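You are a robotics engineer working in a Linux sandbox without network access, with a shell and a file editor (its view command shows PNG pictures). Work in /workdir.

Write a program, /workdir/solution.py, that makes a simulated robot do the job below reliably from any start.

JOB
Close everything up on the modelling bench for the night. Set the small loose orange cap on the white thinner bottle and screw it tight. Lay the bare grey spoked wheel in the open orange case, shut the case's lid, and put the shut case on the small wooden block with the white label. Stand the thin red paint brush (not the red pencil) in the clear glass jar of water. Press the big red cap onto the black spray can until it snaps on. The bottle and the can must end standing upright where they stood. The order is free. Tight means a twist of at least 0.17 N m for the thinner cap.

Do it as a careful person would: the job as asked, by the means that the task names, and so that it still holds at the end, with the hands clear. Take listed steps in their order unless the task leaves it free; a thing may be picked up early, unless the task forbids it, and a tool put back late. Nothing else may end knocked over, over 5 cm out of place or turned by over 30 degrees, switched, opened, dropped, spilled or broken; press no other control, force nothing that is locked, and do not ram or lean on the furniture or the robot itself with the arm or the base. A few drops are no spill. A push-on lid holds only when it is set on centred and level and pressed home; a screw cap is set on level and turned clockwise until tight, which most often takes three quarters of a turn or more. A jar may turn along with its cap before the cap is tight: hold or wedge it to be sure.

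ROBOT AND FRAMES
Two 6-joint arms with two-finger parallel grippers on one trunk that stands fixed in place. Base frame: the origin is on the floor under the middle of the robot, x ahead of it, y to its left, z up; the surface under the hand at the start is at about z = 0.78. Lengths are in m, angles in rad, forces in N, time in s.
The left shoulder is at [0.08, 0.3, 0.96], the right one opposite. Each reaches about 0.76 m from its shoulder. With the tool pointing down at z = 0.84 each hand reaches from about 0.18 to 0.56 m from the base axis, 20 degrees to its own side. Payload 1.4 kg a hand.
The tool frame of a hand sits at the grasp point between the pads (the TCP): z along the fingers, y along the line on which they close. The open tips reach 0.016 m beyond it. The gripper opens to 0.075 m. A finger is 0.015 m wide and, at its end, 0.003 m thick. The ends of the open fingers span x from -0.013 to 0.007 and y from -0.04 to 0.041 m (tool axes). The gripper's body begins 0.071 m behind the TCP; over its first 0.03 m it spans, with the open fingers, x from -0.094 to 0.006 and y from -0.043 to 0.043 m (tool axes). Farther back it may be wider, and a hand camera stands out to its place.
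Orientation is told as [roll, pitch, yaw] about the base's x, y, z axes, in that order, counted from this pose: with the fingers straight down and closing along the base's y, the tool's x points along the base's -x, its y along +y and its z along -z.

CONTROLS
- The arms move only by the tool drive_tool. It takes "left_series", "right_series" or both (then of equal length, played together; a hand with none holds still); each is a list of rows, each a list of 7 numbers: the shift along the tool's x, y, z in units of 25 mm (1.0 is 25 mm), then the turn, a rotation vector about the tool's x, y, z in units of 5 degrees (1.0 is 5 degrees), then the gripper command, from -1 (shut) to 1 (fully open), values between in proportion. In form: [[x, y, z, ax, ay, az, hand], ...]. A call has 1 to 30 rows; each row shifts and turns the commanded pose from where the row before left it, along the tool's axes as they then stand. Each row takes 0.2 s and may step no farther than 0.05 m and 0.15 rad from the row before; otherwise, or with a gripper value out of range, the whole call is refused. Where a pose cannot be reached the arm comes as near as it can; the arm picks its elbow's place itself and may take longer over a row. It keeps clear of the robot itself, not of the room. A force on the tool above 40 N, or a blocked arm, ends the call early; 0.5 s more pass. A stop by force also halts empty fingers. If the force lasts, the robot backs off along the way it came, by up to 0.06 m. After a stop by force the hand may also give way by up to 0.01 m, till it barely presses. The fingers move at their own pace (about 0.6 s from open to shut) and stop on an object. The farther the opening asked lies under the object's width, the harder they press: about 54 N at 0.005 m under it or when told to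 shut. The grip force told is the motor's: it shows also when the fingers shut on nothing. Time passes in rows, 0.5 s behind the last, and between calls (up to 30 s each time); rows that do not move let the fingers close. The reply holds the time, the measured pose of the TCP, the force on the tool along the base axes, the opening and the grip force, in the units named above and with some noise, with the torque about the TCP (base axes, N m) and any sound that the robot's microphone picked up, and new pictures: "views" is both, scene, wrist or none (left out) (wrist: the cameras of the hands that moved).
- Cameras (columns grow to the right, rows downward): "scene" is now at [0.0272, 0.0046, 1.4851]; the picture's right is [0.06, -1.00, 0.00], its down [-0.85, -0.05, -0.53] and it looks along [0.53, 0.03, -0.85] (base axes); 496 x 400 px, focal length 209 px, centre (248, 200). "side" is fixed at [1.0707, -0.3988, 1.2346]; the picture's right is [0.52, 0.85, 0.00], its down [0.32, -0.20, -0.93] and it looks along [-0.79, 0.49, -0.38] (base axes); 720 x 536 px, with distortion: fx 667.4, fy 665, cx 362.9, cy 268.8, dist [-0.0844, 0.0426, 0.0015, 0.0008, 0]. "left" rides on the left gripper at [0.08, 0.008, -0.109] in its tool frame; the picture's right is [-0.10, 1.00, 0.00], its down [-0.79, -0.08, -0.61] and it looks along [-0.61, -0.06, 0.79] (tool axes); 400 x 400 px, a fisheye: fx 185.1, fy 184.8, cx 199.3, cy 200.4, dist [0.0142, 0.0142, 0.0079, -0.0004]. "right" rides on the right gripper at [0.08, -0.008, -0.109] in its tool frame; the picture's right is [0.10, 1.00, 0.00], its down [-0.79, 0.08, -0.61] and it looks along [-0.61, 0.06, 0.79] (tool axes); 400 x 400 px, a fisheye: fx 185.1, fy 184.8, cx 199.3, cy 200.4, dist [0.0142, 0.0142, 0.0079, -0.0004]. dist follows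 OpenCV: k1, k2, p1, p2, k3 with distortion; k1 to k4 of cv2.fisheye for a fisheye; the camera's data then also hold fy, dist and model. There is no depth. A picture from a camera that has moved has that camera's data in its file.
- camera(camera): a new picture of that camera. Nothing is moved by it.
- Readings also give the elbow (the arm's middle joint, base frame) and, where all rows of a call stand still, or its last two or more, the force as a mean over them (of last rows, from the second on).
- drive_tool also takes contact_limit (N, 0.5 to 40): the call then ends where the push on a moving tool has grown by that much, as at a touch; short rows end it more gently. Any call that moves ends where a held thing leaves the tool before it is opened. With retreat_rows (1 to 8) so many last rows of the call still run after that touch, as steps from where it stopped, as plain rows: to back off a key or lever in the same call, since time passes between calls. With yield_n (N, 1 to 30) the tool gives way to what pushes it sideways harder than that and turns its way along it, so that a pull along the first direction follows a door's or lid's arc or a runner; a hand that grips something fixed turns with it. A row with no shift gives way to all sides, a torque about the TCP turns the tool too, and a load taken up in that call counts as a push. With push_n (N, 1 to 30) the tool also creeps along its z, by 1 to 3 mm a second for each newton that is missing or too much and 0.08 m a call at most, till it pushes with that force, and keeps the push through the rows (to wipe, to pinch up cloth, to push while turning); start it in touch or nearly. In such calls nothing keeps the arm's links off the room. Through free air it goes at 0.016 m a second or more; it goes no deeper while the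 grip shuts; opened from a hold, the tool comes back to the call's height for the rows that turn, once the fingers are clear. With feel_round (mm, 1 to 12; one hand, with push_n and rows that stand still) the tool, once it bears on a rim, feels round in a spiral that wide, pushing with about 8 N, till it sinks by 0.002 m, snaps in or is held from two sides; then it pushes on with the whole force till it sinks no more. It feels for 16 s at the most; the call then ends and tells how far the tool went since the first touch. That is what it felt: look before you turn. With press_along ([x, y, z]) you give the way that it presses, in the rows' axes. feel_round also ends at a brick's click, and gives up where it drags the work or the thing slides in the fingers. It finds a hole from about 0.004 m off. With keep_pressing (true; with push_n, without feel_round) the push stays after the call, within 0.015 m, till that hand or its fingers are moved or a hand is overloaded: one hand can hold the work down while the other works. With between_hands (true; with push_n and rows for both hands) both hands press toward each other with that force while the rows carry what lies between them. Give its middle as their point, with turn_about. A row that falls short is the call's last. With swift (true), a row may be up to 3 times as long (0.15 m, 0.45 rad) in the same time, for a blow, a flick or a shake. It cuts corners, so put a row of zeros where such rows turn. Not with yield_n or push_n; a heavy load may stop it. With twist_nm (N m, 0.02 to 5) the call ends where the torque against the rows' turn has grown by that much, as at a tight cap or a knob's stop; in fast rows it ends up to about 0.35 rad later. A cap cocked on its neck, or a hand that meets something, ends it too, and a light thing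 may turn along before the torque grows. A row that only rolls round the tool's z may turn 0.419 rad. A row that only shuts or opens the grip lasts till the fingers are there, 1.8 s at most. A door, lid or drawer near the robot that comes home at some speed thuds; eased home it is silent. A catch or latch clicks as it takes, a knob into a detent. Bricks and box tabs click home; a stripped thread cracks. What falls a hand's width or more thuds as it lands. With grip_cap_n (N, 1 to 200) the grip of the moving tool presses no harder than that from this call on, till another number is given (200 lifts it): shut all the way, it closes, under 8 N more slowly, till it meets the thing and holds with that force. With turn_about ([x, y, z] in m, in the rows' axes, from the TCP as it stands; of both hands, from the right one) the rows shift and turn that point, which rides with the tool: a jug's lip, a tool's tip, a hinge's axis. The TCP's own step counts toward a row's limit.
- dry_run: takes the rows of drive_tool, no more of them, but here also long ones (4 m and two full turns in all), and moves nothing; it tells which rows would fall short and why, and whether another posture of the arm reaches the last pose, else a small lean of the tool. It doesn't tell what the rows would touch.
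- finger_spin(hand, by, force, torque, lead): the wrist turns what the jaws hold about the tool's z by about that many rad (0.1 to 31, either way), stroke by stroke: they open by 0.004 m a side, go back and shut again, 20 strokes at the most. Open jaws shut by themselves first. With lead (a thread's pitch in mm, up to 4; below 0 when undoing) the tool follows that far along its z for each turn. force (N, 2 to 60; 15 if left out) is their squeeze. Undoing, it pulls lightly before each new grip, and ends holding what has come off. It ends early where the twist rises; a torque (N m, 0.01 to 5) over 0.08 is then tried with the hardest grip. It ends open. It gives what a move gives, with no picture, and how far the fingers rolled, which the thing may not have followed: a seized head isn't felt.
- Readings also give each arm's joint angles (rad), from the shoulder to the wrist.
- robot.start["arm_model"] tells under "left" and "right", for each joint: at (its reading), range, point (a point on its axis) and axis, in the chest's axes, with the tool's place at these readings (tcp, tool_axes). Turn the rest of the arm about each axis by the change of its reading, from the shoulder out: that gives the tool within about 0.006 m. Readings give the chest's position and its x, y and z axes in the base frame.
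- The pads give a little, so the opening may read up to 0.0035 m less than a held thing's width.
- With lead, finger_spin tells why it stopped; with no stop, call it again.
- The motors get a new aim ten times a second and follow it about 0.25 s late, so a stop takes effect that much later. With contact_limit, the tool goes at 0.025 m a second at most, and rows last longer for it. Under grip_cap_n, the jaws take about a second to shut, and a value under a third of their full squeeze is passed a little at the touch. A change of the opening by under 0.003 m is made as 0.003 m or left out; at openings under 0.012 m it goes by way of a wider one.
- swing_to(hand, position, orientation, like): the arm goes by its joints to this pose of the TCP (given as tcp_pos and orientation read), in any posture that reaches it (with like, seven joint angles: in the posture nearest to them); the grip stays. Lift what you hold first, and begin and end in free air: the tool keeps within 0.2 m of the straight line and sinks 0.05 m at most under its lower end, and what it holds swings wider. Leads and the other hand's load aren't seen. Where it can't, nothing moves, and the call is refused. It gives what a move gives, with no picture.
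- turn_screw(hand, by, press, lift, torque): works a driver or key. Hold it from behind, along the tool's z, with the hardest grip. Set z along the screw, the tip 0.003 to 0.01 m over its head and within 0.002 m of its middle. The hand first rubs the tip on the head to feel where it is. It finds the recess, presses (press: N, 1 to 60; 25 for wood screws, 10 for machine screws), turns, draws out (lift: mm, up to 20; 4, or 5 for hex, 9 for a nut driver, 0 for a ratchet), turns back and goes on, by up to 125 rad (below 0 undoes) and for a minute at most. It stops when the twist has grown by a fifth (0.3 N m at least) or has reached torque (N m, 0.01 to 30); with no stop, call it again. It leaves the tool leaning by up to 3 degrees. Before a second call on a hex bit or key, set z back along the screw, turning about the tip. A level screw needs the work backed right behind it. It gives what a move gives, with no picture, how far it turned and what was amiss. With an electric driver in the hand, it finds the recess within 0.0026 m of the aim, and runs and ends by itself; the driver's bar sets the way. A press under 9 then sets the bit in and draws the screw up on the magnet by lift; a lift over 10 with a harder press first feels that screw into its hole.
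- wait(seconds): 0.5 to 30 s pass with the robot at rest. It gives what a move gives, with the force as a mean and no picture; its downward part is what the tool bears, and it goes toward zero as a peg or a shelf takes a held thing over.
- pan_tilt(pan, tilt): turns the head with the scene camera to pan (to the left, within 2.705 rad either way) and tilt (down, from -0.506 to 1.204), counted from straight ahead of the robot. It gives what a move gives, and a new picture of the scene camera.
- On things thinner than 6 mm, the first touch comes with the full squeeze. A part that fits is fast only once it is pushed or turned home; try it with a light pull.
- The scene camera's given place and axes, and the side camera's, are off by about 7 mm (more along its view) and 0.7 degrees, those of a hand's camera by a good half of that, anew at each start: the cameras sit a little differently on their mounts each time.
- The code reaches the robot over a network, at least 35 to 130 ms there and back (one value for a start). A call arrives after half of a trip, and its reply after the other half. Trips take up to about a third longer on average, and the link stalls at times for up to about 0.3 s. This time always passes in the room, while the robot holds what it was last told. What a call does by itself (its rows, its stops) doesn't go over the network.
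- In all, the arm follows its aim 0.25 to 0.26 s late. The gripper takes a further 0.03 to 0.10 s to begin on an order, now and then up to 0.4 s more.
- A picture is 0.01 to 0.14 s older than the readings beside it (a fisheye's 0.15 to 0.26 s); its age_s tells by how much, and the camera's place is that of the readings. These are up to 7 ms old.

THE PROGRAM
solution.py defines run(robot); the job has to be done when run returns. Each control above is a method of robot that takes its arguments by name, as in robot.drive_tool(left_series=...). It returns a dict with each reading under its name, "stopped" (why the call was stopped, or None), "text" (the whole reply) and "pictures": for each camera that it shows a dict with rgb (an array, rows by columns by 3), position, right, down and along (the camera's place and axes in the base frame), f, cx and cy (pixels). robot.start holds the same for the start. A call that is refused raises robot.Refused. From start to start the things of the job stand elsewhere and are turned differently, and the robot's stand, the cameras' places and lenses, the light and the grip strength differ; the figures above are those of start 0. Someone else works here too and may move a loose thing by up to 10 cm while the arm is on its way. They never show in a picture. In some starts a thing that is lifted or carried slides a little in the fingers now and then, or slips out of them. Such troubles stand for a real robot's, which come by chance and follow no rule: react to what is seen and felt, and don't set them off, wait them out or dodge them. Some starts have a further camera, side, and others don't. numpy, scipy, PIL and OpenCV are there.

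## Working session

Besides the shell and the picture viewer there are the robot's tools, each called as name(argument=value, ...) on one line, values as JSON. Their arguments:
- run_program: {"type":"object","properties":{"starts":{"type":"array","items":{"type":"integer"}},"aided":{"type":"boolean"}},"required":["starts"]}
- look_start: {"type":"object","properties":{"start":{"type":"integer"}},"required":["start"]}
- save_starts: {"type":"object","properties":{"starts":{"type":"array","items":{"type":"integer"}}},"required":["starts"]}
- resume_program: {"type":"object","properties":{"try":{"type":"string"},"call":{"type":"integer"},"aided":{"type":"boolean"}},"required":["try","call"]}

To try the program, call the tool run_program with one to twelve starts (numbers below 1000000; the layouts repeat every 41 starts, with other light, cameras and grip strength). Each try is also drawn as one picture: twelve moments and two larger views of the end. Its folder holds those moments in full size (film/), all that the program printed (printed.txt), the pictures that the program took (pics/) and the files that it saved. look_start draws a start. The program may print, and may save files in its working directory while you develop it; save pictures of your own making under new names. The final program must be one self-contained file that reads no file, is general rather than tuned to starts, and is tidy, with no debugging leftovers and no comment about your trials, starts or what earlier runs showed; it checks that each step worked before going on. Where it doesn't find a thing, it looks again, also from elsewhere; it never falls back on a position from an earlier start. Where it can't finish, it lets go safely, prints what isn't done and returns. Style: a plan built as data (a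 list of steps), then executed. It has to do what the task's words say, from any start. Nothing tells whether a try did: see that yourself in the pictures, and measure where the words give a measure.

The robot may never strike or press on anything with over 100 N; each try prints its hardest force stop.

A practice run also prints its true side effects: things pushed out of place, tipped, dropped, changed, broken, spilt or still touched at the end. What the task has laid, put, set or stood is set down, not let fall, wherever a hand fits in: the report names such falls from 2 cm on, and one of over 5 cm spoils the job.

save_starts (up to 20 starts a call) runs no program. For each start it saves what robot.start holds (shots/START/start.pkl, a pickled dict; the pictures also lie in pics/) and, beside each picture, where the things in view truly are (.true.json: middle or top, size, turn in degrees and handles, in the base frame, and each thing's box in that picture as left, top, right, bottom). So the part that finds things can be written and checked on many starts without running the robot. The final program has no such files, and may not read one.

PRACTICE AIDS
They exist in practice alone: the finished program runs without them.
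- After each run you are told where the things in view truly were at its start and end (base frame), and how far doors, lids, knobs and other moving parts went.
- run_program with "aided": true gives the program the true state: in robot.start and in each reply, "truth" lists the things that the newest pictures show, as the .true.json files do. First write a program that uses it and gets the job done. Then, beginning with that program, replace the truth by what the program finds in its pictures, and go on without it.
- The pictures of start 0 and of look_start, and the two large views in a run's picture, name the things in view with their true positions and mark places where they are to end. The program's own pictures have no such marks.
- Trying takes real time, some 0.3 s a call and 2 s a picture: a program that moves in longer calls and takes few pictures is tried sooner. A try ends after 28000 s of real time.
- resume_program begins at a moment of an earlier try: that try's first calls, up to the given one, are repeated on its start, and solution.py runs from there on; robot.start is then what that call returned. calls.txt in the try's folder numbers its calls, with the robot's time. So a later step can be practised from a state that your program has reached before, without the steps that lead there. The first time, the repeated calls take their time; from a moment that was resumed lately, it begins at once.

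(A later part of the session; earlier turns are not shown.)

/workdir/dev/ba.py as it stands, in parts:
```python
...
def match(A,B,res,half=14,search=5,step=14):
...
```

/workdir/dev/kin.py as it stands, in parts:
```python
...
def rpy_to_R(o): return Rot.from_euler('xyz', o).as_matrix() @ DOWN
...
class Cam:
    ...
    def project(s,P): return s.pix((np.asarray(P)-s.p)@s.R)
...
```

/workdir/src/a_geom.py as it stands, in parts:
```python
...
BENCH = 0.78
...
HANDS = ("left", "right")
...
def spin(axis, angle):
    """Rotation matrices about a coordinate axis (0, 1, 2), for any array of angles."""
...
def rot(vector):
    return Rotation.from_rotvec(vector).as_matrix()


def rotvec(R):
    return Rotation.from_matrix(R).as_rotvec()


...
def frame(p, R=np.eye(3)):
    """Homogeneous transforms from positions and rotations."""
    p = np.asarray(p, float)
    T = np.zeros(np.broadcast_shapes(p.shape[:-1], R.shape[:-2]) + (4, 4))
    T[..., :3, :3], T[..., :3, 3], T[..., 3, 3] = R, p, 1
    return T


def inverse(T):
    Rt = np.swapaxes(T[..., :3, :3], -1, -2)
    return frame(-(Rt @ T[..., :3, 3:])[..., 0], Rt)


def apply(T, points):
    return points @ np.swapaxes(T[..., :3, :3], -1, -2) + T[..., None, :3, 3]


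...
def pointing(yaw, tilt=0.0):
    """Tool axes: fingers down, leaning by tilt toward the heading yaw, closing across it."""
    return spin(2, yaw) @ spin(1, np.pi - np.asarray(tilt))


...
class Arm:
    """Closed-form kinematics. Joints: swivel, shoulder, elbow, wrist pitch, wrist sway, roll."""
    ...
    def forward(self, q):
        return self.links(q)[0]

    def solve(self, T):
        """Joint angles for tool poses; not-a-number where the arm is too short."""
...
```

View /workdir/view/a.png

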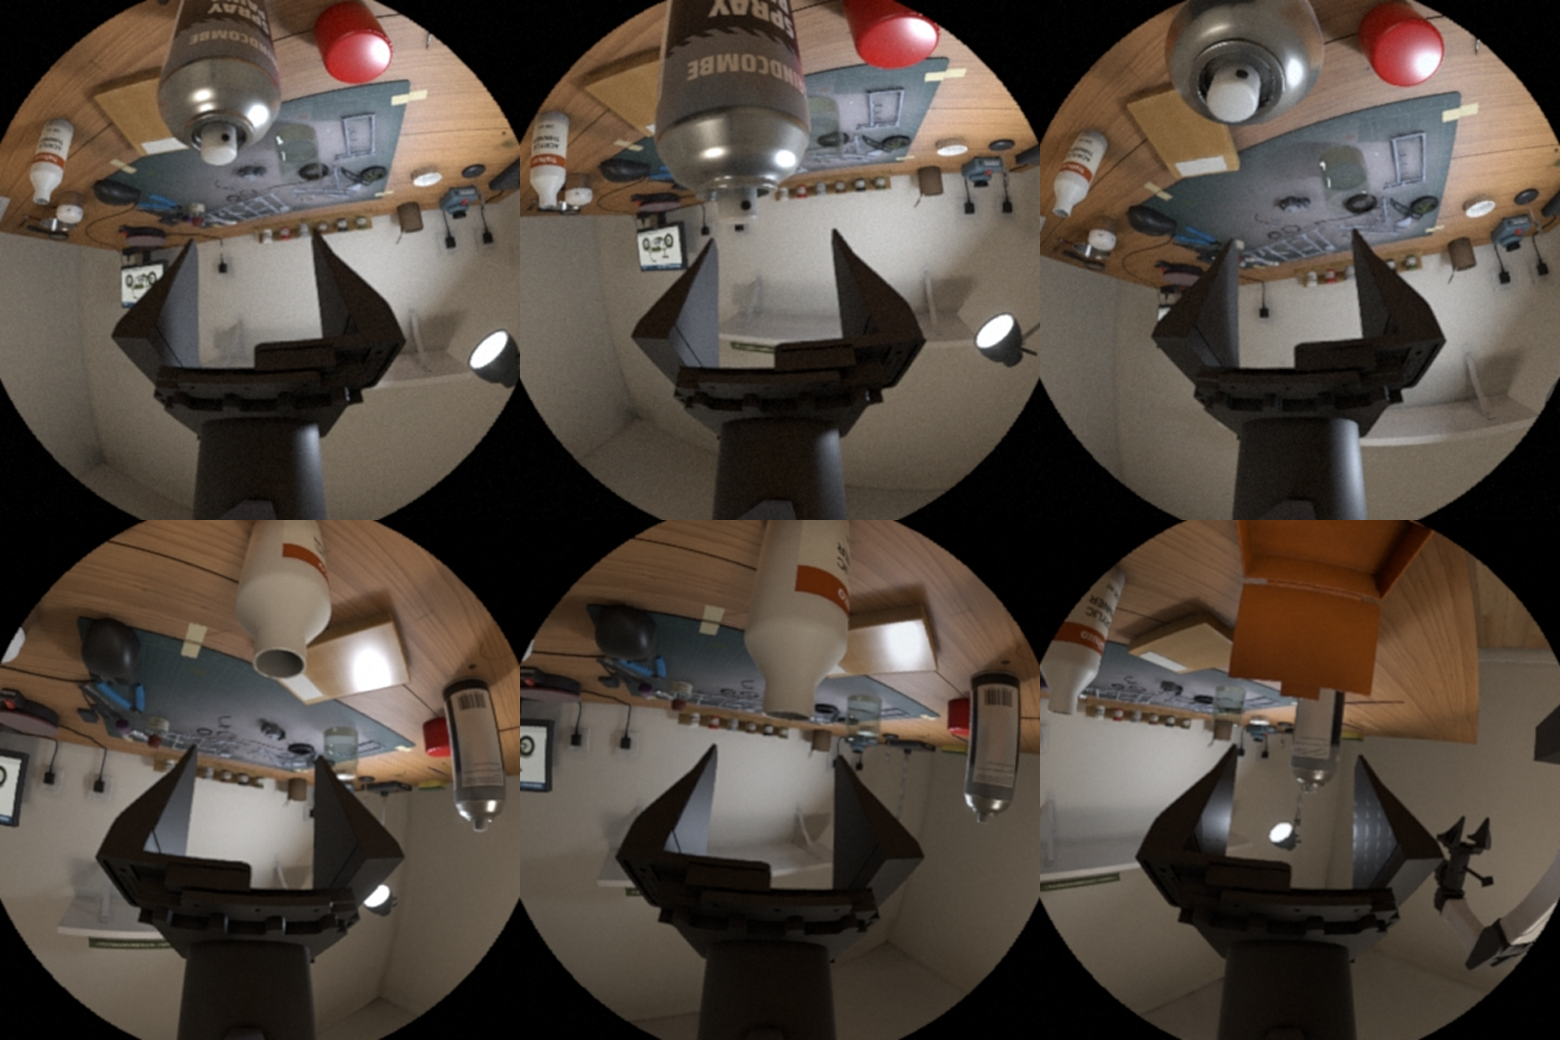

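```bash
cd /workdir; python3 - <<'E'
import sys; sys.path.insert(0,'dev')
from kin import *
import pickle
L=pickle.load(open('runs/004_start7/log.pkl','rb'))
ims=[]
for k,l in enumerate(L):
    if l['tag']=='side':
        r=L[k-1]['r'];c=Cam(l['r']['pictures']['side']);R=rpy_to_R(r['right_orientation']);p=np.array(r['right_tcp_pos'])
        u,v=c.project(p+R@[-.03,0,-.09]).astype(int)
        im=(255*(c.rgb[...,::-1]/255.)**0.55).astype(np.uint8)
        im=cv2.copyMakeBorder(im,200,200,200,200,0)
        ims.append(cv2.resize(im[v+20:v+380,u+40:u+360],None,fx=1.0,fy=1.0))
cv2.imwrite('view/a.png',np.vstack([np.hstack(ims[i:i+5]) for i in (0,5)]))
E
```

```text
(no output)
```

View /workdir/view/a.png

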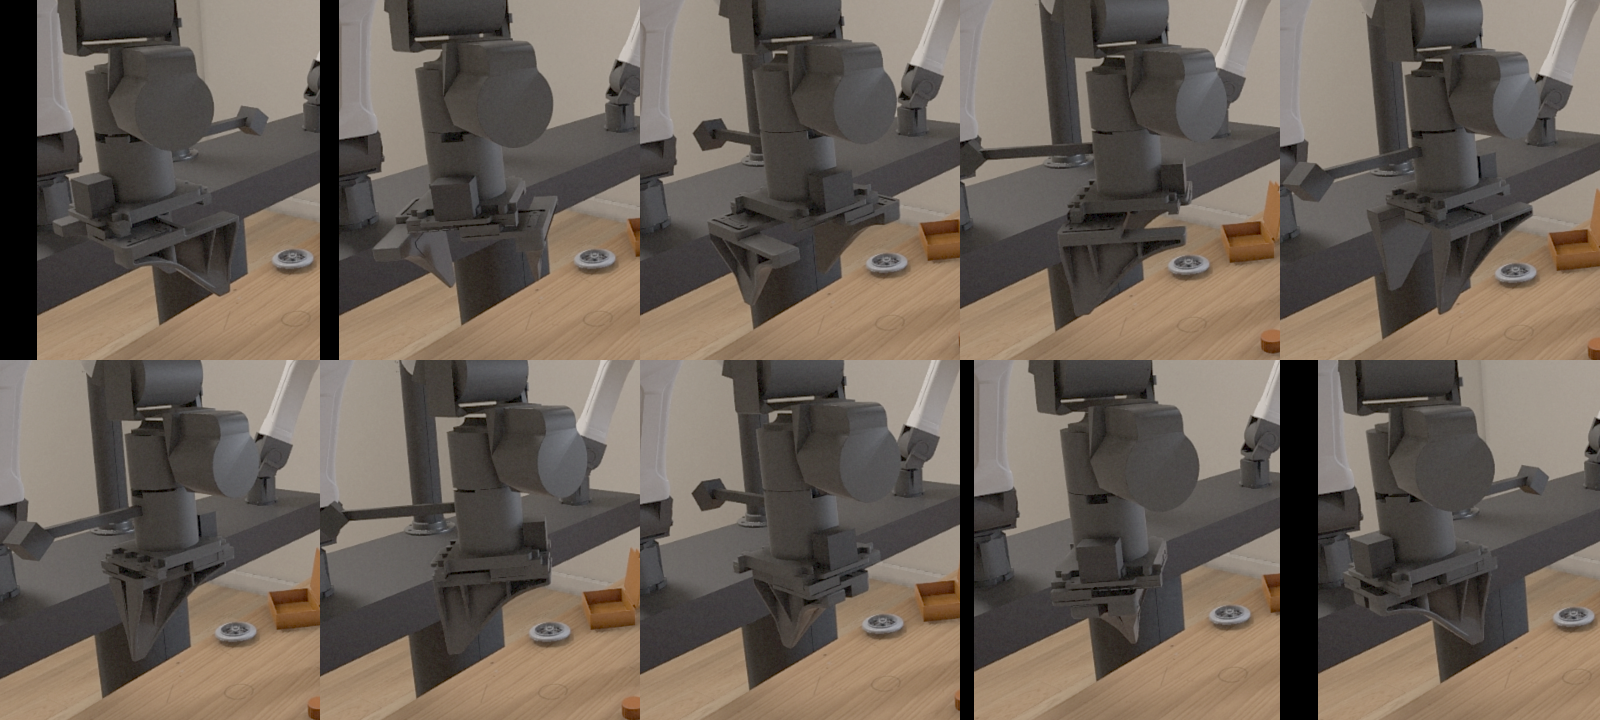

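```bash
cd /workdir; cat > src/b_view.py <<'E'


# ---------------------------------------------------------------- pictures

def box_corners(low, high):
    return np.array([[x, y, z] for x in (low[0], high[0]) for y in (low[1], high[1]) for z in (low[2], high[2])])


def gripper_parts(width):
    """The gripper as convex pieces (their corners, in the tool frame)."""
    # Cuts through a finger: z, back x, front x, thickness.
    cuts = [(0.016, -0.008, 0.002, 0.003), (-0.010, -0.024, 0.005, 0.009),
            (-0.040, -0.055, 0.007, 0.021), (-0.060, -0.092, 0.008, 0.026), (-0.071, -0.092, 0.008, 0.026)]
    parts = [box_corners((-0.094, -0.045, -0.101), (0.006, 0.045, -0.062)),
             box_corners((-0.078, -0.033, -0.200), (-0.010, 0.033, -0.101))]
    for sign in (1, -1):
        rings = [[(x, sign * (width / 2 + t), z) for x in (back, front) for t in (0, thick)]
                 for z, back, front, thick in cuts]
        parts += [np.array(a + b) for a, b in zip(rings, rings[1:])]
    return parts


def with_midpoints(corners, steps=4):
    i, j = np.triu_indices(len(corners), 1)
    s = np.linspace(0, 1, steps + 1)[:, None, None]
    return (corners[i] * s + corners[j] * (1 - s)).reshape(-1, 3)


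class View:
    """One picture with its camera. T is the best knowledge of the camera's pose."""

    def __init__(self, picture, hand=None):
        self.rgb = np.ascontiguousarray(picture["rgb"])
        self.focal = np.array([picture["f"], picture.get("fy", picture["f"])])
        self.centre = np.array([picture["cx"], picture["cy"]])
        self.dist = picture["dist"] if picture.get("model") == "fisheye" else None
        axes = np.array([picture["right"], picture["down"], picture["along"]]).T
        self.told = frame(picture["position"], Rotation.from_matrix(axes).as_matrix())
        self.T = self.told
        self.hand = hand
        self.free = np.ones(self.rgb.shape[:2], np.uint8)
        if hand:
            self.joints, self.width = hand.read_joints, hand.width
            self.on_tool = inverse(hand.read_pose) @ self.told
            self.locate(hand.zero, hand.mount)
            self.mask_gripper()

    def locate(self, zero, mount):
        self.tool = self.hand.arm.forward(self.joints + zero)
        self.T = self.tool @ self.on_tool @ mount

    def mask_gripper(self, margin=5):
        covered = (cv2.blur(self.rgb.max(-1), (3, 3)) < 6).astype(np.uint8)
        rows, columns = np.indices(covered.shape)
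        covered &= np.hypot(columns - self.centre[0], rows - self.centre[1]) > 190
        covered |= np.hypot(columns - self.centre[0], rows - self.centre[1]) > 212
        for part in gripper_parts(self.width):
            outline = cv2.convexHull(self.project(apply(self.tool, with_midpoints(part))).round().astype(np.int32))
            cv2.fillConvexPoly(covered, outline, 1)
        self.free = 1 - cv2.dilate(covered, np.ones((2 * margin + 1,) * 2, np.uint8))

    @property
    def eye(self):
        return self.T[:3, 3]

    def project(self, points):
        c = (points - self.eye) @ self.T[:3, :3]
        if self.dist is None:
            return c[..., :2] / np.maximum(c[..., 2:], 1e-4) * self.focal + self.centre
        r = np.hypot(c[..., 0], c[..., 1]) + 1e-12
        a = np.arctan2(r, c[..., 2])
        k, s = self.dist, np.minimum(a * a, 3.0)
        bent = a * (1 + s * (k[0] + s * (k[1] + s * (k[2] + s * k[3]))))
        return c[..., :2] * (bent / r)[..., None] * self.focal + self.centre

    def sample(self, image, pixels, method=cv2.INTER_LINEAR):
        """The image's values at any array of pixel places; zero outside."""
        flat = pixels.reshape(-1, 2).astype(np.float32)
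        grid = np.pad(flat, ((0, -len(flat) % 1024), (0, 0))).reshape(-1, 1024, 2)
        values = cv2.remap(image, grid, None, method).reshape((-1,) + image.shape[2:])
        return values[:len(flat)].reshape(pixels.shape[:-1] + image.shape[2:])

    def sees(self, pixels):
        return self.sample(self.free, pixels, cv2.INTER_NEAREST) > 0


# ---------------------------------------------------------------- calibration on the bench's grain

MAP_LOW, MAP_HIGH = np.array([0.14, -0.75]), np.array([0.92, 0.75])


def bench_texture(view, cell):
    """The picture laid flat on the bench, reduced to its fine pattern, and where that is valid."""
    grid = np.meshgrid(*[np.arange(a, b, cell) for a, b in zip(MAP_LOW, MAP_HIGH)], [BENCH], indexing="ij")
    points = np.stack(grid, -1)[:, :, 0]
    pixels = view.project(points)
    footprint = ((points - view.eye) ** 2).sum(-1) / (view.eye[2] - BENCH) / view.focal[0]
    valid = view.sees(pixels) & (footprint < max(0.0055, 2.5 * cell))
    weight = valid.astype(np.float32)
    grey = view.sample(np.log(view.rgb.astype(np.float32).sum(-1) + 20), pixels)

    def blur(image, sigma):
        return cv2.GaussianBlur(image * weight, (0, 0), sigma) / (cv2.GaussianBlur(weight, (0, 0), sigma) + 1e-6)

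    fine = blur(grey, 0.9) - blur(grey, 3.0)
    return fine / np.sqrt(blur(fine * fine, 4) + 0.008 ** 2) * weight, valid


def match_textures(first, second, cell, half, search):
    """Places on the bench that two flattened pictures share, with the weight of each match."""
    (a, valid_a), (b, valid_b) = first, second
    both = cv2.boxFilter((valid_a & valid_b).astype(np.float32), -1, (2 * half + 1,) * 2)
    edge = half + search
    places = np.argwhere(both[edge:-edge:half, edge:-edge:half] > 0.9) * half + edge
    if len(places) < 8:
        return None
    scores = np.array([cv2.matchTemplate(b[i - edge:i + edge + 1, j - edge:j + edge + 1],
                                         a[i - half:i + half + 1, j - half:j + half + 1], cv2.TM_CCOEFF_NORMED)
                       for i, j in places], float)
    peak = np.stack(np.divmod(scores.reshape(len(places), -1).argmax(1), 2 * search + 1), -1)
    inner = np.clip(peak, 1, 2 * search - 1)
    steps = np.arange(-1, 2)
    n = scores[np.arange(len(places))[:, None, None], inner[:, :1, None] + steps[:, None], inner[:, None, 1:] + steps]
    top = n[:, 1, 1]
    mixed = (n[:, 0, 2] + n[:, 2, 0] - n[:, 2, 2] - n[:, 0, 0]) / 4
    bend = np.stack([2 * top - n[:, 2, 1] - n[:, 0, 1], mixed, mixed, 2 * top - n[:, 1, 2] - n[:, 1, 0]], -1)
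    bend = bend.reshape(-1, 2, 2)
    sharpness, ways = np.linalg.eigh(bend)
    good = (peak == inner).all(1) & (top > 0.55) & (sharpness[:, 0] > 0.002)
    if good.sum() < 6:
        return None
    slope = np.stack([n[:, 2, 1] - n[:, 0, 1], n[:, 1, 2] - n[:, 1, 0]], -1)[good] / 2
    shift = peak[good] - search + np.clip(np.linalg.solve(bend[good], slope[..., None])[..., 0], -1, 1)
    sigma = cell * np.sqrt(0.02 * (1.02 - top[good, None]) / sharpness[good] + 0.01)
    here = MAP_LOW + places[good] * cell
    return here, here + shift * cell, np.swapaxes(ways[good], 1, 2) / sigma[..., None]


def on_bench(view, rays):
    """Where a camera's rays meet the bench, and how that changes with the camera's shift and turn."""
    way = rays @ view.T[:3, :3].T
    way *= (BENCH - view.eye[2]) / way[:, 2:]
    by_shift = np.concatenate([np.broadcast_to(np.eye(2), (len(way), 2, 2)), -(way[:, :2] / way[:, 2:])[..., None]], -1)
    return view.eye[:2] + way[:, :2], np.concatenate([by_shift, np.cross(way[:, None], by_shift)], -1)


def small_motion(x):
    return frame(x[..., :3], rot(x[..., 3:]))


def calibrate(hands, views):
    """Fit joint zeros and camera mounts so that all pictures agree on the bench.

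    Returns the head camera's mount and the share of matches that agree."""
    spreads = [np.r_[np.radians([0.4, 0.5, 0.6, 2.0, 2.0, 3.0]), [0.003] * 3, [np.radians(0.3)] * 3]] * len(hands)
    spreads.append(np.r_[[0.005] * 3, [np.radians(0.5)] * 3])
    spreads += [np.radians([0.05, 0.06, 0.08, 0.13, 0.13, 0.13])] * len(views)
    weight = np.concatenate(spreads) ** -2.0
    head = 12 * len(hands) + np.arange(6)
    x = np.zeros(len(weight))
    own = [np.r_[12 * hands.index(v.hand) + np.arange(12), head + 6 * (k + 1)] if v.hand else head
           for k, v in enumerate(views)]

    def place(view, values):
        if view.hand:
            view.locate(values[:6] + values[12:], small_motion(values[6:12]))
        else:
            view.T = view.told @ small_motion(values)
        return view.T

    def derivative(view, values):
        moved = np.array([place(view, values + d) for d in 1e-5 * np.eye(len(values))])
        T = place(view, values)
        return np.c_[moved[:, :3, 3] - T[:3, 3], rotvec(moved[:, :3, :3] @ T[:3, :3].T)].T / 1e-5

    agreed = 0.0
    for cell, half, search, loose in ((0.005, 9, 8, 24), (0.0035, 11, 5, 12), (0.002, 15, 4, 6)):
        textures = [bench_texture(v, cell) for v in views]
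        links = []
        for i, j in zip(*np.triu_indices(len(views), 1)):
            found = match_textures(textures[i], textures[j], cell, half, search)
            if found:
                rays = [(np.c_[p, np.full(len(p), BENCH)] - views[k].eye) @ views[k].T[:3, :3]
                        for p, k in zip(found, (i, j))]
                links.append((i, j, *rays, found[2]))
        if not links:
            break
        for scale in np.geomspace(loose, 2, 6):
            motions = [derivative(v, x[k]) for v, k in zip(views, own)]
            H, g, misses = np.diag(weight), weight * x, []
            for i, j, rays_i, rays_j, W in links:
                (a, by_i), (b, by_j) = on_bench(views[i], rays_i), on_bench(views[j], rays_j)
                r = (W @ (a - b)[..., None])[..., 0]
                misses.append((r * r).sum(1))
                w = np.repeat(0.1 / (1 + misses[-1] / scale ** 2) ** 2, 2)
                J = np.zeros((r.size, len(x)))
                J[:, own[i]] += (W @ by_i).reshape(-1, 6) @ motions[i]
                J[:, own[j]] -= (W @ by_j).reshape(-1, 6) @ motions[j]
                used = np.union1d(own[i], own[j])
                J = J[:, used]
                H[np.ix_(used, used)] += J.T @ (J * w[:, None])
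                g[used] += J.T @ (w * r.ravel())
            x -= np.linalg.solve(H, g)
            agreed = np.mean(np.concatenate(misses) < 6)
        for view, k in zip(views, own):
            place(view, x[k])
    for k, hand in enumerate(hands):
        hand.zero, hand.mount = x[12 * k:12 * k + 6], small_motion(x[12 * k + 6:12 * k + 12])
    return small_motion(x[head]), agreed
E
cat > dev/lib.py <<'E'
import sys,pickle,glob,time,json
src=''.join(open(f).read() for f in sorted(glob.glob('/workdir/src/[a-e]_*.py')))
exec(compile(src,'SRC','exec'))
np.set_printoptions(precision=2,suppress=True,linewidth=200)
class FH:
    def __init__(s,start,side):
        s.side=side;s.arm=Arm(start,side);s.zero=np.zeros(6);s.mount=np.eye(4)
    def read(s,r):
        s.read_pose=frame(r[s.side+'_tcp_pos'],Rotation.from_euler('xyz',r[s.side+'_orientation']).as_matrix()@pointing(0));s.read_joints=s.arm.solve(s.read_pose);s.width=r[s.side+'_width']
def start(s): return pickle.load(open(f'/workdir/shots/{s%41}/start.pkl','rb'))
def truth(s):
    T={}
    for f in glob.glob(f'/workdir/shots/{s%41}/pics/*.true.json'):
        for t in json.load(open(f))['things']: T[t['name']]=t
    return T
def tile(ims,n,path='/workdir/view/a.png'):
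    h=max(i.shape[0] for i in ims);w=max(i.shape[1] for i in ims)
    ims=[np.pad(i if i.ndim==3 else np.dstack([i]*3),((0,h-i.shape[0]),(0,w-i.shape[1]),(0,0))) for i in ims]
    while len(ims)%n: ims.append(ims[0]*0)
    cv2.imwrite(path,np.vstack([np.hstack(ims[i:i+n]) for i in range(0,len(ims),n)])[...,::-1])
E
cat > dev/t2.py <<'E'
from lib import *
out={}
for s in (7,3,13):
    L=pickle.load(open(f'/workdir/runs/004_start{s}/log.pkl','rb'));st=start(s)
    hands=[FH(st,h) for h in HANDS];views=[]
    for l in L:
        if l['tag'] in('cal','scene'):
            for c,p in l['r']['pictures'].items():
                h=hands[HANDS.index(c)] if c in HANDS else None
                if h:h.read(l['r'])
                views.append(View(p,h))
    t=time.time();m,ag=calibrate(hands,views);print(s,'t',time.time()-t,'agree',ag,m[:3,3]*1e3,np.degrees(rotvec(m[:3,:3])))
    for h in hands:
        v=[v for v in views if v.hand is h][0]
        print(h.side,np.degrees(h.zero),'mount(tool)',v.on_tool[:3,:3]@h.mount[:3,3]*1e3,np.degrees(rotvec(h.mount[:3,:3])))
    out[s]=(hands,views)
    for v in views:
        if v.hand: v.mask_gripper()
pickle.dump(out,open('/tmp/cal.pkl','wb'))
E
cd dev; python3 t2.py
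```

```text
7 t 15.788044214248657 agree 0.6980298913043478 [ 8.45 -3.44 23.83] [-0.28 -0.65 -1.31]
left [2.1  0.31 0.39 2.18 1.07 0.57] mount(tool) [ 3.79  3.99 -5.41] [-0.03 -0.01 -0.1 ]
right [ 1.48  0.24 -0.22 -1.4   0.05 -1.77] mount(tool) [-0.92  2.57 -3.07] [-0.15  0.41  0.22]
3 t 12.486482620239258 agree 0.709927039575503 [-0.35  6.5  -3.72] [-0.03 -0.87 -0.89]
left [ 0.88  0.42  1.08  2.4  -0.63  0.11] mount(tool) [2.27 1.12 1.33] [0.03 0.26 0.18]
right [ 0.64  0.29  0.05  0.78 -0.77  0.77] mount(tool) [ 1.98  4.33 -1.04] [-0.34  0.14 -0.  ]
13 t 13.66965103149414 agree 0.6888790331522342 [ 3.1  -8.69 10.07] [-0.7   0.23  0.31]
left [-0.8   0.38 -0.4  -3.08 -0.06 -1.26] mount(tool) [-1.09 -1.68 -0.4 ] [-0.16 -0.07 -0.02]
right [-0.52 -0.    0.17 -1.14  1.72 -2.44] mount(tool) [ 0.06 -0.24  0.64] [0.15 0.19 0.11]
```

```bash
cd /workdir/dev; cat >> lib.py <<'E'
def ortho(v,z,x0,x1,y0,y1,res):
    X,Y=np.meshgrid(np.arange(x1,x0,-res),np.arange(y1,y0,-res),indexing='ij')
    uv=v.project(np.stack([X,Y,np.full_like(X,z)],-1))
    return v.sample(v.rgb,uv),v.sees(uv)
def ring(c,r,z,n=60):
    a=np.linspace(0,2*np.pi,n);return np.c_[c[0]+r*np.cos(a),c[1]+r*np.sin(a),np.full(n,z)]
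E
cat > t3.py <<'E'
from lib import *
out=pickle.load(open('/tmp/cal.pkl','rb'))
ims=[]
for s,(hands,views) in out.items():
    T=truth(s)
    for h in hands:
      for name,z,r in [('grey spoked wheel',.787,.028),('thinner cap',.794,.013),('lid',.831,.033),('red paint brush',.783,.085)]:
        c=T[name]['centre'];w=r+0.025;res=2*w/190
        O=[ortho(v,z,c[0]-w,c[0]+w,c[1]-w,c[1]+w,res) for v in views if v.hand is h]
        A=np.array([np.where(m[...,None],o,np.nan) for o,m in O],float)
        im=np.nan_to_num(np.nanmedian(A,0)).astype(np.uint8).copy()
        if name=='red paint brush':
            a=np.radians(T[name]['yaw']);cv2.line(im,(int(95+r/res*np.sin(a)),int(95+r/res*np.cos(a))),(int(95-r/res*np.sin(a)),int(95-r/res*np.cos(a))),(0,255,0))
        else: cv2.circle(im,(95*16,95*16),int(16*r/res),(0,255,0),1,cv2.LINE_AA,4)
        ims.append(im)
tile(ims,8)
E
python3 t3.py 2>/dev/null
```

```text
(no output)
```

View /workdir/view/a.png

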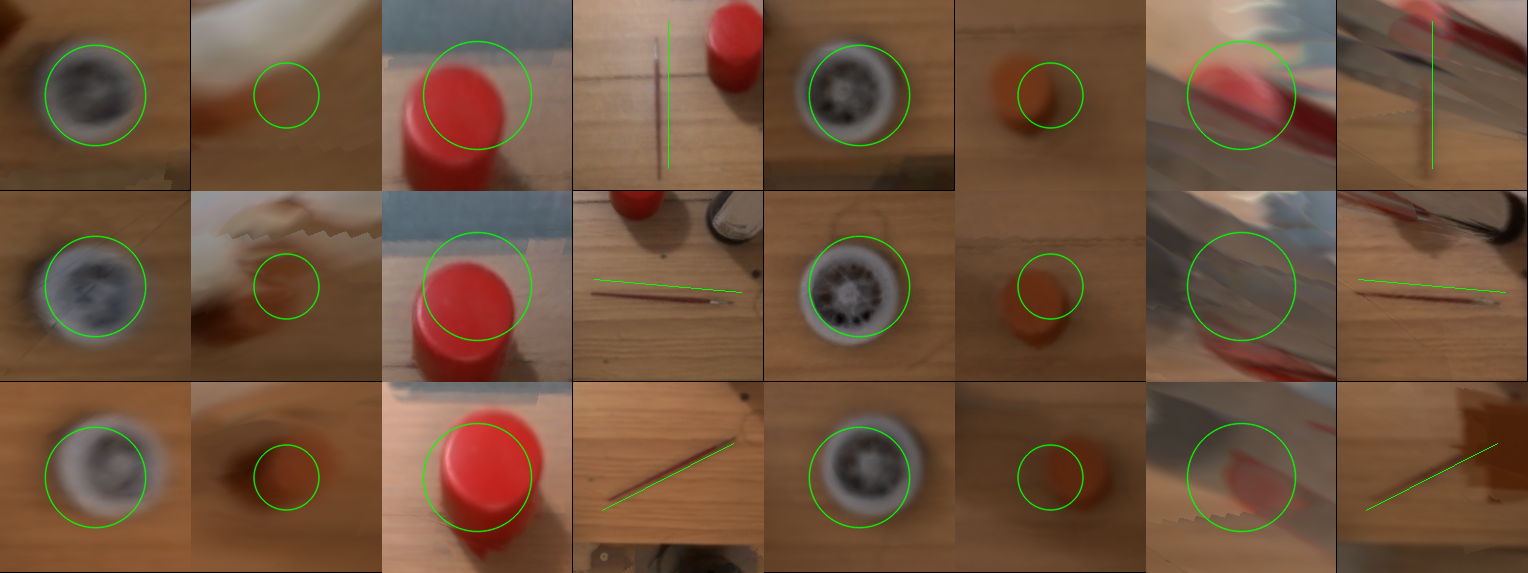

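```bash
cd /workdir/dev; cat > gt.py <<'E'
from lib import *
import ba
def free_ba(views,levels=((0.005,9,8,24),(0.0035,11,5,12),(0.002,15,4,6),(0.002,15,3,4))):
    n=len(views);T0=[v.T.copy() for v in views]
    for cell,half,search,loose in levels:
        tex=[bench_texture(v,cell) for v in views];links=[]
        for i,j in zip(*np.triu_indices(n,1)):
            f=match_textures(tex[i],tex[j],cell,half,search)
            if f: links.append((i,j,*[(np.c_[p,np.full(len(p),BENCH)]-views[k].eye)@views[k].T[:3,:3] for p,k in zip(f,(i,j))],f[2]))
        for scale in np.geomspace(loose,2,8):
            H=np.zeros((6*n,6*n));g=np.zeros(6*n);ms=[]
            for i,j,ri,rj,W in links:
                (a,A),(b,B)=on_bench(views[i],ri),on_bench(views[j],rj)
                r=(W@(a-b)[...,None])[...,0];e=(r*r).sum(1);ms.append(e);w=np.repeat(1/(1+e/scale**2)**2,2)
                J=(W@np.concatenate([A,-B],-1));J[:,:,2]-=r*.5/(views[i].eye[2]-BENCH);J[:,:,8]-=r*.5/(views[j].eye[2]-BENCH);J=J.reshape(-1,12)
                ix=np.r_[6*i:6*i+6,6*j:6*j+6];H[np.ix_(ix,ix)]+=J.T@(J*w[:,None]);g[ix]+=J.T@(w*r.ravel())
            for i,v in enumerate(views):
                w=np.r_[[0.01**-2]*3,[0.05**-2]*3];r=np.r_[v.eye-T0[i][:3,3],rotvec(v.T[:3,:3]@T0[i][:3,:3].T)]
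                H[range(6*i,6*i+6),range(6*i,6*i+6)]+=w;g[6*i:6*i+6]+=w*r
            d=-np.linalg.solve(H,g).reshape(n,6)
            for v,x in zip(views,d): v.T=frame(v.eye+x[:3],rot(x[3:])@v.T[:3,:3])
        print(cell,np.mean(np.concatenate(ms)<6))
def centre(views,c,z,r):
    w=r+0.03;res=0.0005
    O=[ortho(v,z,c[0]-w,c[0]+w,c[1]-w,c[1]+w,res) for v in views]
    A=np.array([np.where(m[...,None],o,np.nan) for o,m in O],float)
    im=np.nan_to_num(np.nanmedian(A,0)).astype(np.float32)
    L=np.log(im+10);G=np.sqrt((cv2.Sobel(L,-1,1,0)**2+cv2.Sobel(L,-1,0,1)**2).sum(-1))
    k=np.zeros((2*int(r/res)+9,)*2,np.uint8);cv2.circle(k,(k.shape[0]//2*16,)*2,int(16*r/res),255,1,cv2.LINE_AA,4)
    S=cv2.filter2D(np.sqrt(G),-1,k.astype(np.float32));j,i=cv2.minMaxLoc(S)[3]
    im=im.astype(np.uint8);cv2.circle(im,(j,i),int(r/res),(0,255,0))
    return np.array([c[0]+w-i*res,c[1]+w-j*res]),im
if __name__=='__main__':
  out={};ims=[]
  for s in (7,3,13):
    L=pickle.load(open(f'/workdir/runs/004_start{s}/log.pkl','rb'));st=start(s);T=truth(s)
    hands=[FH(st,h) for h in HANDS];views=[]
    for l in L:
        if l['tag'] in('cal','scene'):
            for c,p in l['r']['pictures'].items():
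                h=hands[HANDS.index(c)] if c in HANDS else None
                if h:h.read(l['r'])
                views.append(View(p,h))
    free_ba(views)
    for it in range(2):
        A=[];B=[]
        for name,z,r,k in [('grey spoked wheel',.7865,.028,1),('thinner cap',.794,.013,1),('lid',.831,.0315,0)]:
            c,im=centre([v for v in views if v.hand is hands[k]],T[name]['centre'],z,r);A.append(c);B.append(T[name]['centre'][:2])
            if it: ims.append(im)
        a=np.array(A)@[1,1j];b=np.array(B)@[1,1j];k=np.vdot(a-a.mean(),b-b.mean())/np.vdot(a-a.mean(),a-a.mean());t=b.mean()-k*a.mean()
        print(s,abs(k),np.degrees(np.angle(k)),np.abs(k*a+t-b)*1e3)
        for v in views:
            p=k*(v.eye[0]+1j*v.eye[1])+t;v.T=frame([p.real,p.imag,BENCH+(v.eye[2]-BENCH)*abs(k)],spin(2,np.angle(k))@v.T[:3,:3])
    for h in hands+[None]:
      for v in views:
        if v.hand is h:
            D=v.T@inverse(v.told)
            if h:
                tool=h.arm.forward(v.joints);print(h.side[0],'tcp',((D@tool)[:3,3]-tool[:3,3])*1e3,'rot',np.degrees(rotvec(D[:3,:3])),'tool',np.degrees(tool[:3,:3].T@rotvec(D[:3,:3])),v.joints)
            else: print('scene',(v.eye-v.told[:3,3])*1e3,np.degrees(rotvec(D[:3,:3])))
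    out[s]=(hands,views)
  pickle.dump(out,open('/tmp/gt.pkl','wb'));tile(ims,9)
E
python3 gt.py 2>/dev/null
```

```text
0.005 0.48398125870583764
0.0035 0.6043889671834105
0.002 0.69940442746376
0.002 0.7486999637199178
7 1.0046280456813554 0.42983590956650247 [3.78 3.44 1.7 ]
7 1.0000995542316031 0.025011267618790543 [3.69 3.35 1.66]
l tcp [ 1.11 -3.8   3.04] rot [-2.95  1.81 -0.18] tool [1.91 2.89 0.03] [0.55 0.15 1.5  1.41 0.01 0.11]
l tcp [-0.11  2.97  2.73] rot [-1.43  2.79 -0.09] tool [ 1.43  2.79 -0.12] [0.06 0.15 1.5  1.36 0.01 0.06]
l tcp [-0.65 -3.9   4.74] rot [-1.62  2.83 -0.68] tool [-1.62  2.83  0.67] [ 0.15 -0.01  1.68  1.47  0.   -0.89]
l tcp [8.73 8.29 1.14] rot [0.69 3.2  0.44] tool [ 3.19  0.76 -0.33] [-0.59  0.03  1.65  1.32 -0.09  0.98]
l tcp [ 3.24  7.2  -2.75] rot [ 0.    2.87 -0.45] tool [ 2.05  2.01 -0.45] [-0.23  0.2   1.37  1.19  0.23  0.52]
l tcp [-1.22  4.8  -5.75] rot [-0.24  2.93 -0.61] tool [ 1.19  2.75 -0.09] [-0.09  0.29  1.29  0.97  0.11  0.15]
l tcp [-1.33  4.38  0.06] rot [-0.37  3.36 -0.16] tool [0.4  3.04 1.42] [-0.18  0.38  1.21  1.28 -0.48 -0.19]
l tcp [-2.16  1.34 -3.05] rot [-0.57  2.72 -0.56] tool [0.77 2.73 0.22] [ 0.   -0.42  2.    1.05 -0.01 -0.  ]
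l tcp [4.07 8.67 3.92] rot [0.28 2.63 0.25] tool [ 0.64  2.57 -0.25] [-0.43  0.01  1.74  1.39  0.   -0.07]
r tcp [ 4.64 -3.96  3.73] rot [-0.24 -1.63  1.59] tool [-0.59 -1.58 -1.54] [-0.54  0.16  1.5   1.41 -0.01 -0.11]
r tcp [4.4  0.3  4.07] rot [-0.02 -1.44  1.66] tool [-0.2  -1.43 -1.66] [-0.06  0.16  1.47  1.38 -0.01 -0.06]
r tcp [ 6.38 -1.46  3.97] rot [-0.1  -2.07  1.96] tool [-1.72 -1.13 -1.97] [-0.14 -0.01  1.68  1.47 -0.    0.9 ]
r tcp [-0.67  4.63  2.4 ] rot [ 0.34 -0.92  1.56] tool [ 0.91 -0.6  -1.48] [ 0.59  0.03  1.65  1.32  0.09 -0.98]
r tcp [0.07 3.08 3.03] rot [-0.24 -1.61  1.78] tool [ 0.45 -0.97 -2.16] [ 0.23  0.2   1.38  1.19 -0.22 -0.52]
r tcp [-0.34  3.45  4.91] rot [-0.68 -1.71  1.68] tool [-0.05 -1.45 -2.02] [ 0.1   0.28  1.29  0.97 -0.1  -0.14]
r tcp [3.12 2.91 3.16] rot [-0.04 -0.49  1.73] tool [-0.56 -1.13 -1.29] [0.18 0.38 1.21 1.28 0.49 0.19]
r tcp [1.63 1.6  7.01] rot [-0.56 -1.58  1.71] tool [-0.38 -1.59 -1.75] [ 0.01 -0.41  1.98  1.05  0.01  0.01]
r tcp [3.39 3.85 2.66] rot [ 0.55 -1.38  1.44] tool [-0.05 -1.48 -1.45] [ 0.43  0.01  1.73  1.39 -0.    0.08]
scene [ 20.4   -6.35 -18.35] [-0.28  0.25 -0.23]
0.005 0.5253371185237757
0.0035 0.6312020460358057
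0.002 0.715028773793714
0.002 0.7576495132127955
3 0.9969553098944629 -0.2596969989423987 [1.14 1.21 0.33]
3 0.9994172923530517 -0.06694610373932704 [1.41 1.49 0.4 ]
l tcp [ 2.8  -6.02 -3.21] rot [-1.33  3.67 -0.27] tool [-0.34  3.89  0.32] [0.54 0.15 1.5  1.41 0.   0.1 ]
l tcp [ 1.04  1.09 -4.73] rot [ 0.9   3.87 -0.21] tool [-0.86  3.87  0.32] [0.06 0.15 1.5  1.36 0.01 0.06]
l tcp [ 0.52 -2.99 -4.12] rot [ 0.45  4.25 -0.53] tool [-3.89  1.78  0.53] [ 0.14 -0.01  1.68  1.47  0.   -0.9 ]
l tcp [ 7.28  9.21 -8.04] rot [ 3.2   2.57 -0.26] tool [2.52 3.14 0.78] [-0.6   0.03  1.64  1.32 -0.09  0.97]
l tcp [  2.98   3.22 -12.06] rot [ 2.28  3.32 -0.16] tool [ 0.77  3.96 -0.14] [-0.23  0.21  1.37  1.19  0.22  0.52]
l tcp [  3.01   0.21 -14.44] rot [ 1.63  3.85 -0.07] tool [-0.4   4.14  0.37] [-0.09  0.28  1.29  0.97  0.1   0.15]
l tcp [ 0.85  4.94 -6.65] rot [ 2.09  3.69 -0.12] tool [-1.93  3.    2.3 ] [-0.18  0.38  1.2   1.28 -0.49 -0.19]
l tcp [  1.4    1.92 -11.68] rot [ 1.3   3.65 -0.02] tool [-1.12  3.65  0.67] [-0.02 -0.41  1.99  1.04 -0.01 -0.01]
l tcp [ 3.3   9.69 -4.95] rot [ 2.98  2.56 -0.15] tool [-1.93  3.42  0.15] [-0.43  0.01  1.73  1.39  0.   -0.08]
r tcp [ 3.09  6.74 -0.08] rot [ 1.4  -0.   -1.04] tool [-1.19  0.6   1.14] [-0.55  0.15  1.5   1.42 -0.01 -0.11]
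r tcp [-0.73  4.71  0.17] rot [ 1.05  0.66 -1.28] tool [-0.87  0.66  1.42] [-0.06  0.16  1.48  1.37 -0.01 -0.06]
r tcp [5.32 4.46 1.59] rot [ 0.8   0.72 -1.05] tool [0.22 1.05 1.06] [-0.14 -0.01  1.68  1.47 -0.    0.9 ]
r tcp [-4.99 -2.6  -2.63] rot [ 0.45  1.28 -1.22] tool [-1.28 -0.23  1.27] [ 0.59  0.04  1.64  1.32  0.09 -0.97]
r tcp [-4.63  1.59 -1.94] rot [ 0.88  1.28 -0.76] tool [-1.07  0.28  1.33] [ 0.23  0.2   1.37  1.2  -0.22 -0.52]
r tcp [-4.26  4.32 -4.35] rot [ 1.28  0.93 -0.48] tool [-0.95  0.55  1.24] [ 0.09  0.29  1.27  0.98 -0.1  -0.14]
r tcp [-0.33  3.15 -4.27] rot [ 1.17  0.83 -0.57] tool [-0.9   1.15  0.51] [0.18 0.39 1.2  1.29 0.48 0.19]
r tcp [-1.43  5.65 -1.24] rot [ 1.23  0.55 -0.68] tool [-0.73  0.55  1.2 ] [-0.01 -0.41  1.99  1.05 -0.   -0.01]
r tcp [-0.85  3.51  0.98] rot [ 0.28  0.85 -1.49] tool [-0.55  0.71  1.49] [ 0.43  0.01  1.74  1.39 -0.    0.08]
scene [ 1.6  -1.51 -0.11] [ 0.45 -0.05  0.1 ]
0.005 0.5139634062457009
0.0035 0.6203329257970469
0.002 0.6982882385422419
0.002 0.7303370786516854
13 0.9917106577449093 0.8529286286698446 [2.71 2.51 0.83]
13 1.0004892321465262 -0.039682076853140166 [2.73 2.53 0.84]
l tcp [ 3.87  7.74 -1.  ] rot [ 1.14 -2.85  1.31] tool [ 0.08 -3.05 -1.34] [0.54 0.14 1.5  1.42 0.   0.1 ]
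l tcp [4.85 0.   0.07] rot [ 0.03 -3.3   1.38] tool [-0.22 -3.3  -1.35] [0.06 0.16 1.48 1.37 0.01 0.07]
l tcp [ 6.12  4.41 -1.5 ] rot [ 0.71 -3.14  1.05] tool [ 2.36 -2.2  -1.03] [ 0.14 -0.01  1.68  1.47  0.   -0.9 ]
l tcp [-1.14 -7.8   0.  ] rot [-1.88 -2.56  1.54] tool [-2.54 -1.63 -1.83] [-0.6   0.03  1.65  1.32 -0.09  0.97]
l tcp [ 1.32 -4.7   3.  ] rot [-0.96 -2.87  1.24] tool [-1.77 -2.69 -0.58] [-0.23  0.2   1.37  1.2   0.22  0.52]
l tcp [ 0.62 -2.72  5.67] rot [-0.99 -3.31  0.77] tool [-0.39 -3.46 -0.66] [-0.1   0.29  1.27  0.97  0.1   0.14]
l tcp [ 3.42 -2.19  0.92] rot [-0.94 -3.73  1.03] tool [ 0.52 -2.86 -2.73] [-0.18  0.39  1.21  1.28 -0.49 -0.19]
l tcp [ 3.44 -1.42  6.89] rot [-0.57 -3.6   1.24] tool [-0.11 -3.59 -1.38] [-0.01 -0.42  1.98  1.05 -0.01 -0.02]
l tcp [ 3.59 -6.67 -2.13] rot [-1.13 -3.51  1.57] tool [-0.14 -3.69 -1.55] [-0.42  0.01  1.73  1.4   0.01 -0.07]
r tcp [-0.12 -1.5  -2.43] rot [-1.58 -0.12  2.64] tool [ 1.15 -0.81 -2.74] [-0.55  0.16  1.48  1.42  0.   -0.1 ]
r tcp [ 2.33 -0.2  -2.19] rot [-1.95 -0.9   2.5 ] tool [ 1.61 -0.88 -2.74] [-0.06  0.16  1.47  1.38 -0.01 -0.06]
r tcp [ 0.1  -0.25 -3.13] rot [-1.74 -0.92  3.05] tool [ 0.09 -1.96 -3.05] [-0.14 -0.01  1.68  1.47 -0.    0.9 ]
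r tcp [ 4.11  4.23 -1.89] rot [-1.81 -1.83  2.42] tool [ 1.84  1.37 -2.69] [ 0.6   0.04  1.64  1.32  0.09 -0.97]
r tcp [ 2.92  1.59 -2.27] rot [-2.31 -2.02  2.17] tool [ 1.88  0.21 -3.25] [ 0.23  0.2   1.37  1.2  -0.22 -0.52]
r tcp [ 0.43  1.86 -1.65] rot [-2.53 -1.41  1.77] tool [ 1.31 -0.69 -3.05] [ 0.09  0.29  1.28  0.97 -0.1  -0.14]
r tcp [1.73 0.57 1.44] rot [-2.05 -0.2   1.99] tool [ 1.23 -1.26 -2.26] [0.18 0.39 1.2  1.28 0.49 0.19]
r tcp [ 2.28  0.09 -0.77] rot [-2.57 -1.05  1.78] tool [ 1.33 -1.08 -2.82] [ 0.01 -0.41  1.98  1.05  0.01  0.01]
r tcp [ 5.    0.26 -3.84] rot [-1.54 -1.73  2.67] tool [ 2.03 -1.11 -2.67] [0.42 0.01 1.74 1.39 0.   0.08]
scene [ 8.68 -1.47 -5.05] [0.03 0.82 0.55]
```

View /workdir/view/a.png

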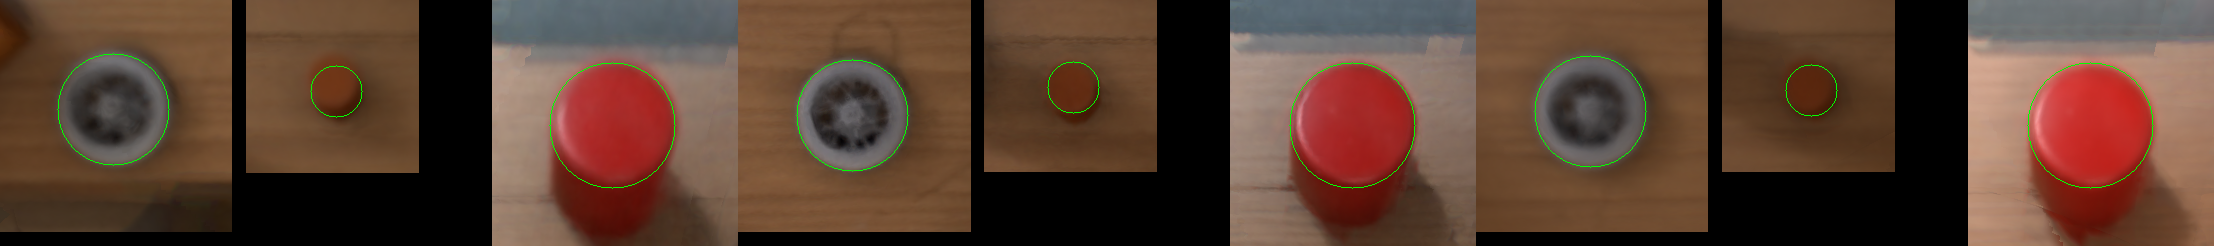

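```bash
cd /workdir/dev; cat > t4.py <<'E'
from lib import *
from scipy.optimize import least_squares
out=pickle.load(open('/tmp/gt.pkl','rb'))
for s,(hands,views) in out.items():
  for h in hands:
    V=[v for v in views if v.hand is h]
    def f(x):
        r=[]
        for v in V:
            T=frame(x[12:15])@h.arm.forward(v.joints+x[:6])@v.on_tool@small_motion(x[6:12])
            r+=[(T[:3,3]-v.eye)*1e3,np.degrees(rotvec(T[:3,:3]@v.T[:3,:3].T))*5]
        return np.r_[np.concatenate(r),x[:6]/np.radians([.5,.5,.5,3,3,3]),x[6:9]/.003,x[9:12]/.005,x[12:]/.02]
    S=least_squares(f,np.zeros(15));x=S.x;r=S.fun[:6*len(V)].reshape(-1,6)
    q0=h.arm.solve(frame([.397,.3 if h.side=='left' else -.3,.885],pointing(0)))
    print(s,h.side,np.degrees(x[:6]),'mount',V[0].on_tool[:3,:3]@x[6:9]*1e3,np.degrees(x[9:12]),'base',x[12:]*1e3,'home err',(h.arm.forward(q0+x[:6])[:3,3]+x[12:]-h.arm.forward(q0)[:3,3])*1e3)
    print('    rms',r[:,:3].std(0),r[:,3:].std(0)/5)
E
python3 t4.py
```

```text
7 left [ 0.54  0.24 -0.08  2.78  1.13  0.65] mount [ 2.49  3.36 -4.33] [-0.03  0.04 -0.04] base [13.58 -0.44 -1.96] home err [ 2.15 -0.15 -0.52]
    rms [0.73 0.95 0.49] [0.21 0.18 0.32]
7 right [ 0.03  0.37 -0.24 -1.61  0.07 -1.64] mount [-1.42  2.7  -2.68] [-0.03  0.35  0.19] base [-5.15 -0.88  1.41] home err [ 2.42 -2.17 -0.99]
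    rms [0.68 0.73 0.84] [0.18 0.17 0.16]
3 left [-0.36  0.36  0.12  3.38 -1.01  0.12] mount [1.3  0.76 1.89] [0.03 0.17 0.12] base [16.11 -0.96 -3.07] home err [ 0.91  0.01 -2.34]
    rms [0.78 0.83 1.21] [0.21 0.19 0.18]
3 right [-0.37  0.23 -0.26  1.   -0.91  0.93] mount [ 1.22  4.16 -1.7 ] [-0.21  0.05 -0.05] base [ 3.22 -0.62 -2.48] home err [ 0.16  0.6  -2.  ]
    rms [0.67 0.7  0.74] [0.14 0.14 0.16]
13 left [ 0.09  0.26 -0.23 -3.21 -0.21 -1.24] mount [-1.63 -1.54 -0.52] [-0.17 -0.1  -0.05] base [-11.77   1.02  -0.86] home err [ 2.65  1.2  -3.6 ]
    rms [0.59 0.59 0.51] [0.2  0.18 0.19]
13 right [ 0.36 -0.15 -0.16 -0.84  1.81 -2.49] mount [-0.82  0.12 -0.53] [0.16 0.21 0.13] base [-2.33  4.41 -4.49] home err [ 2.35 -0.57 -3.55]
    rms [0.57 0.53 0.7 ] [0.26 0.1  0.14]
```

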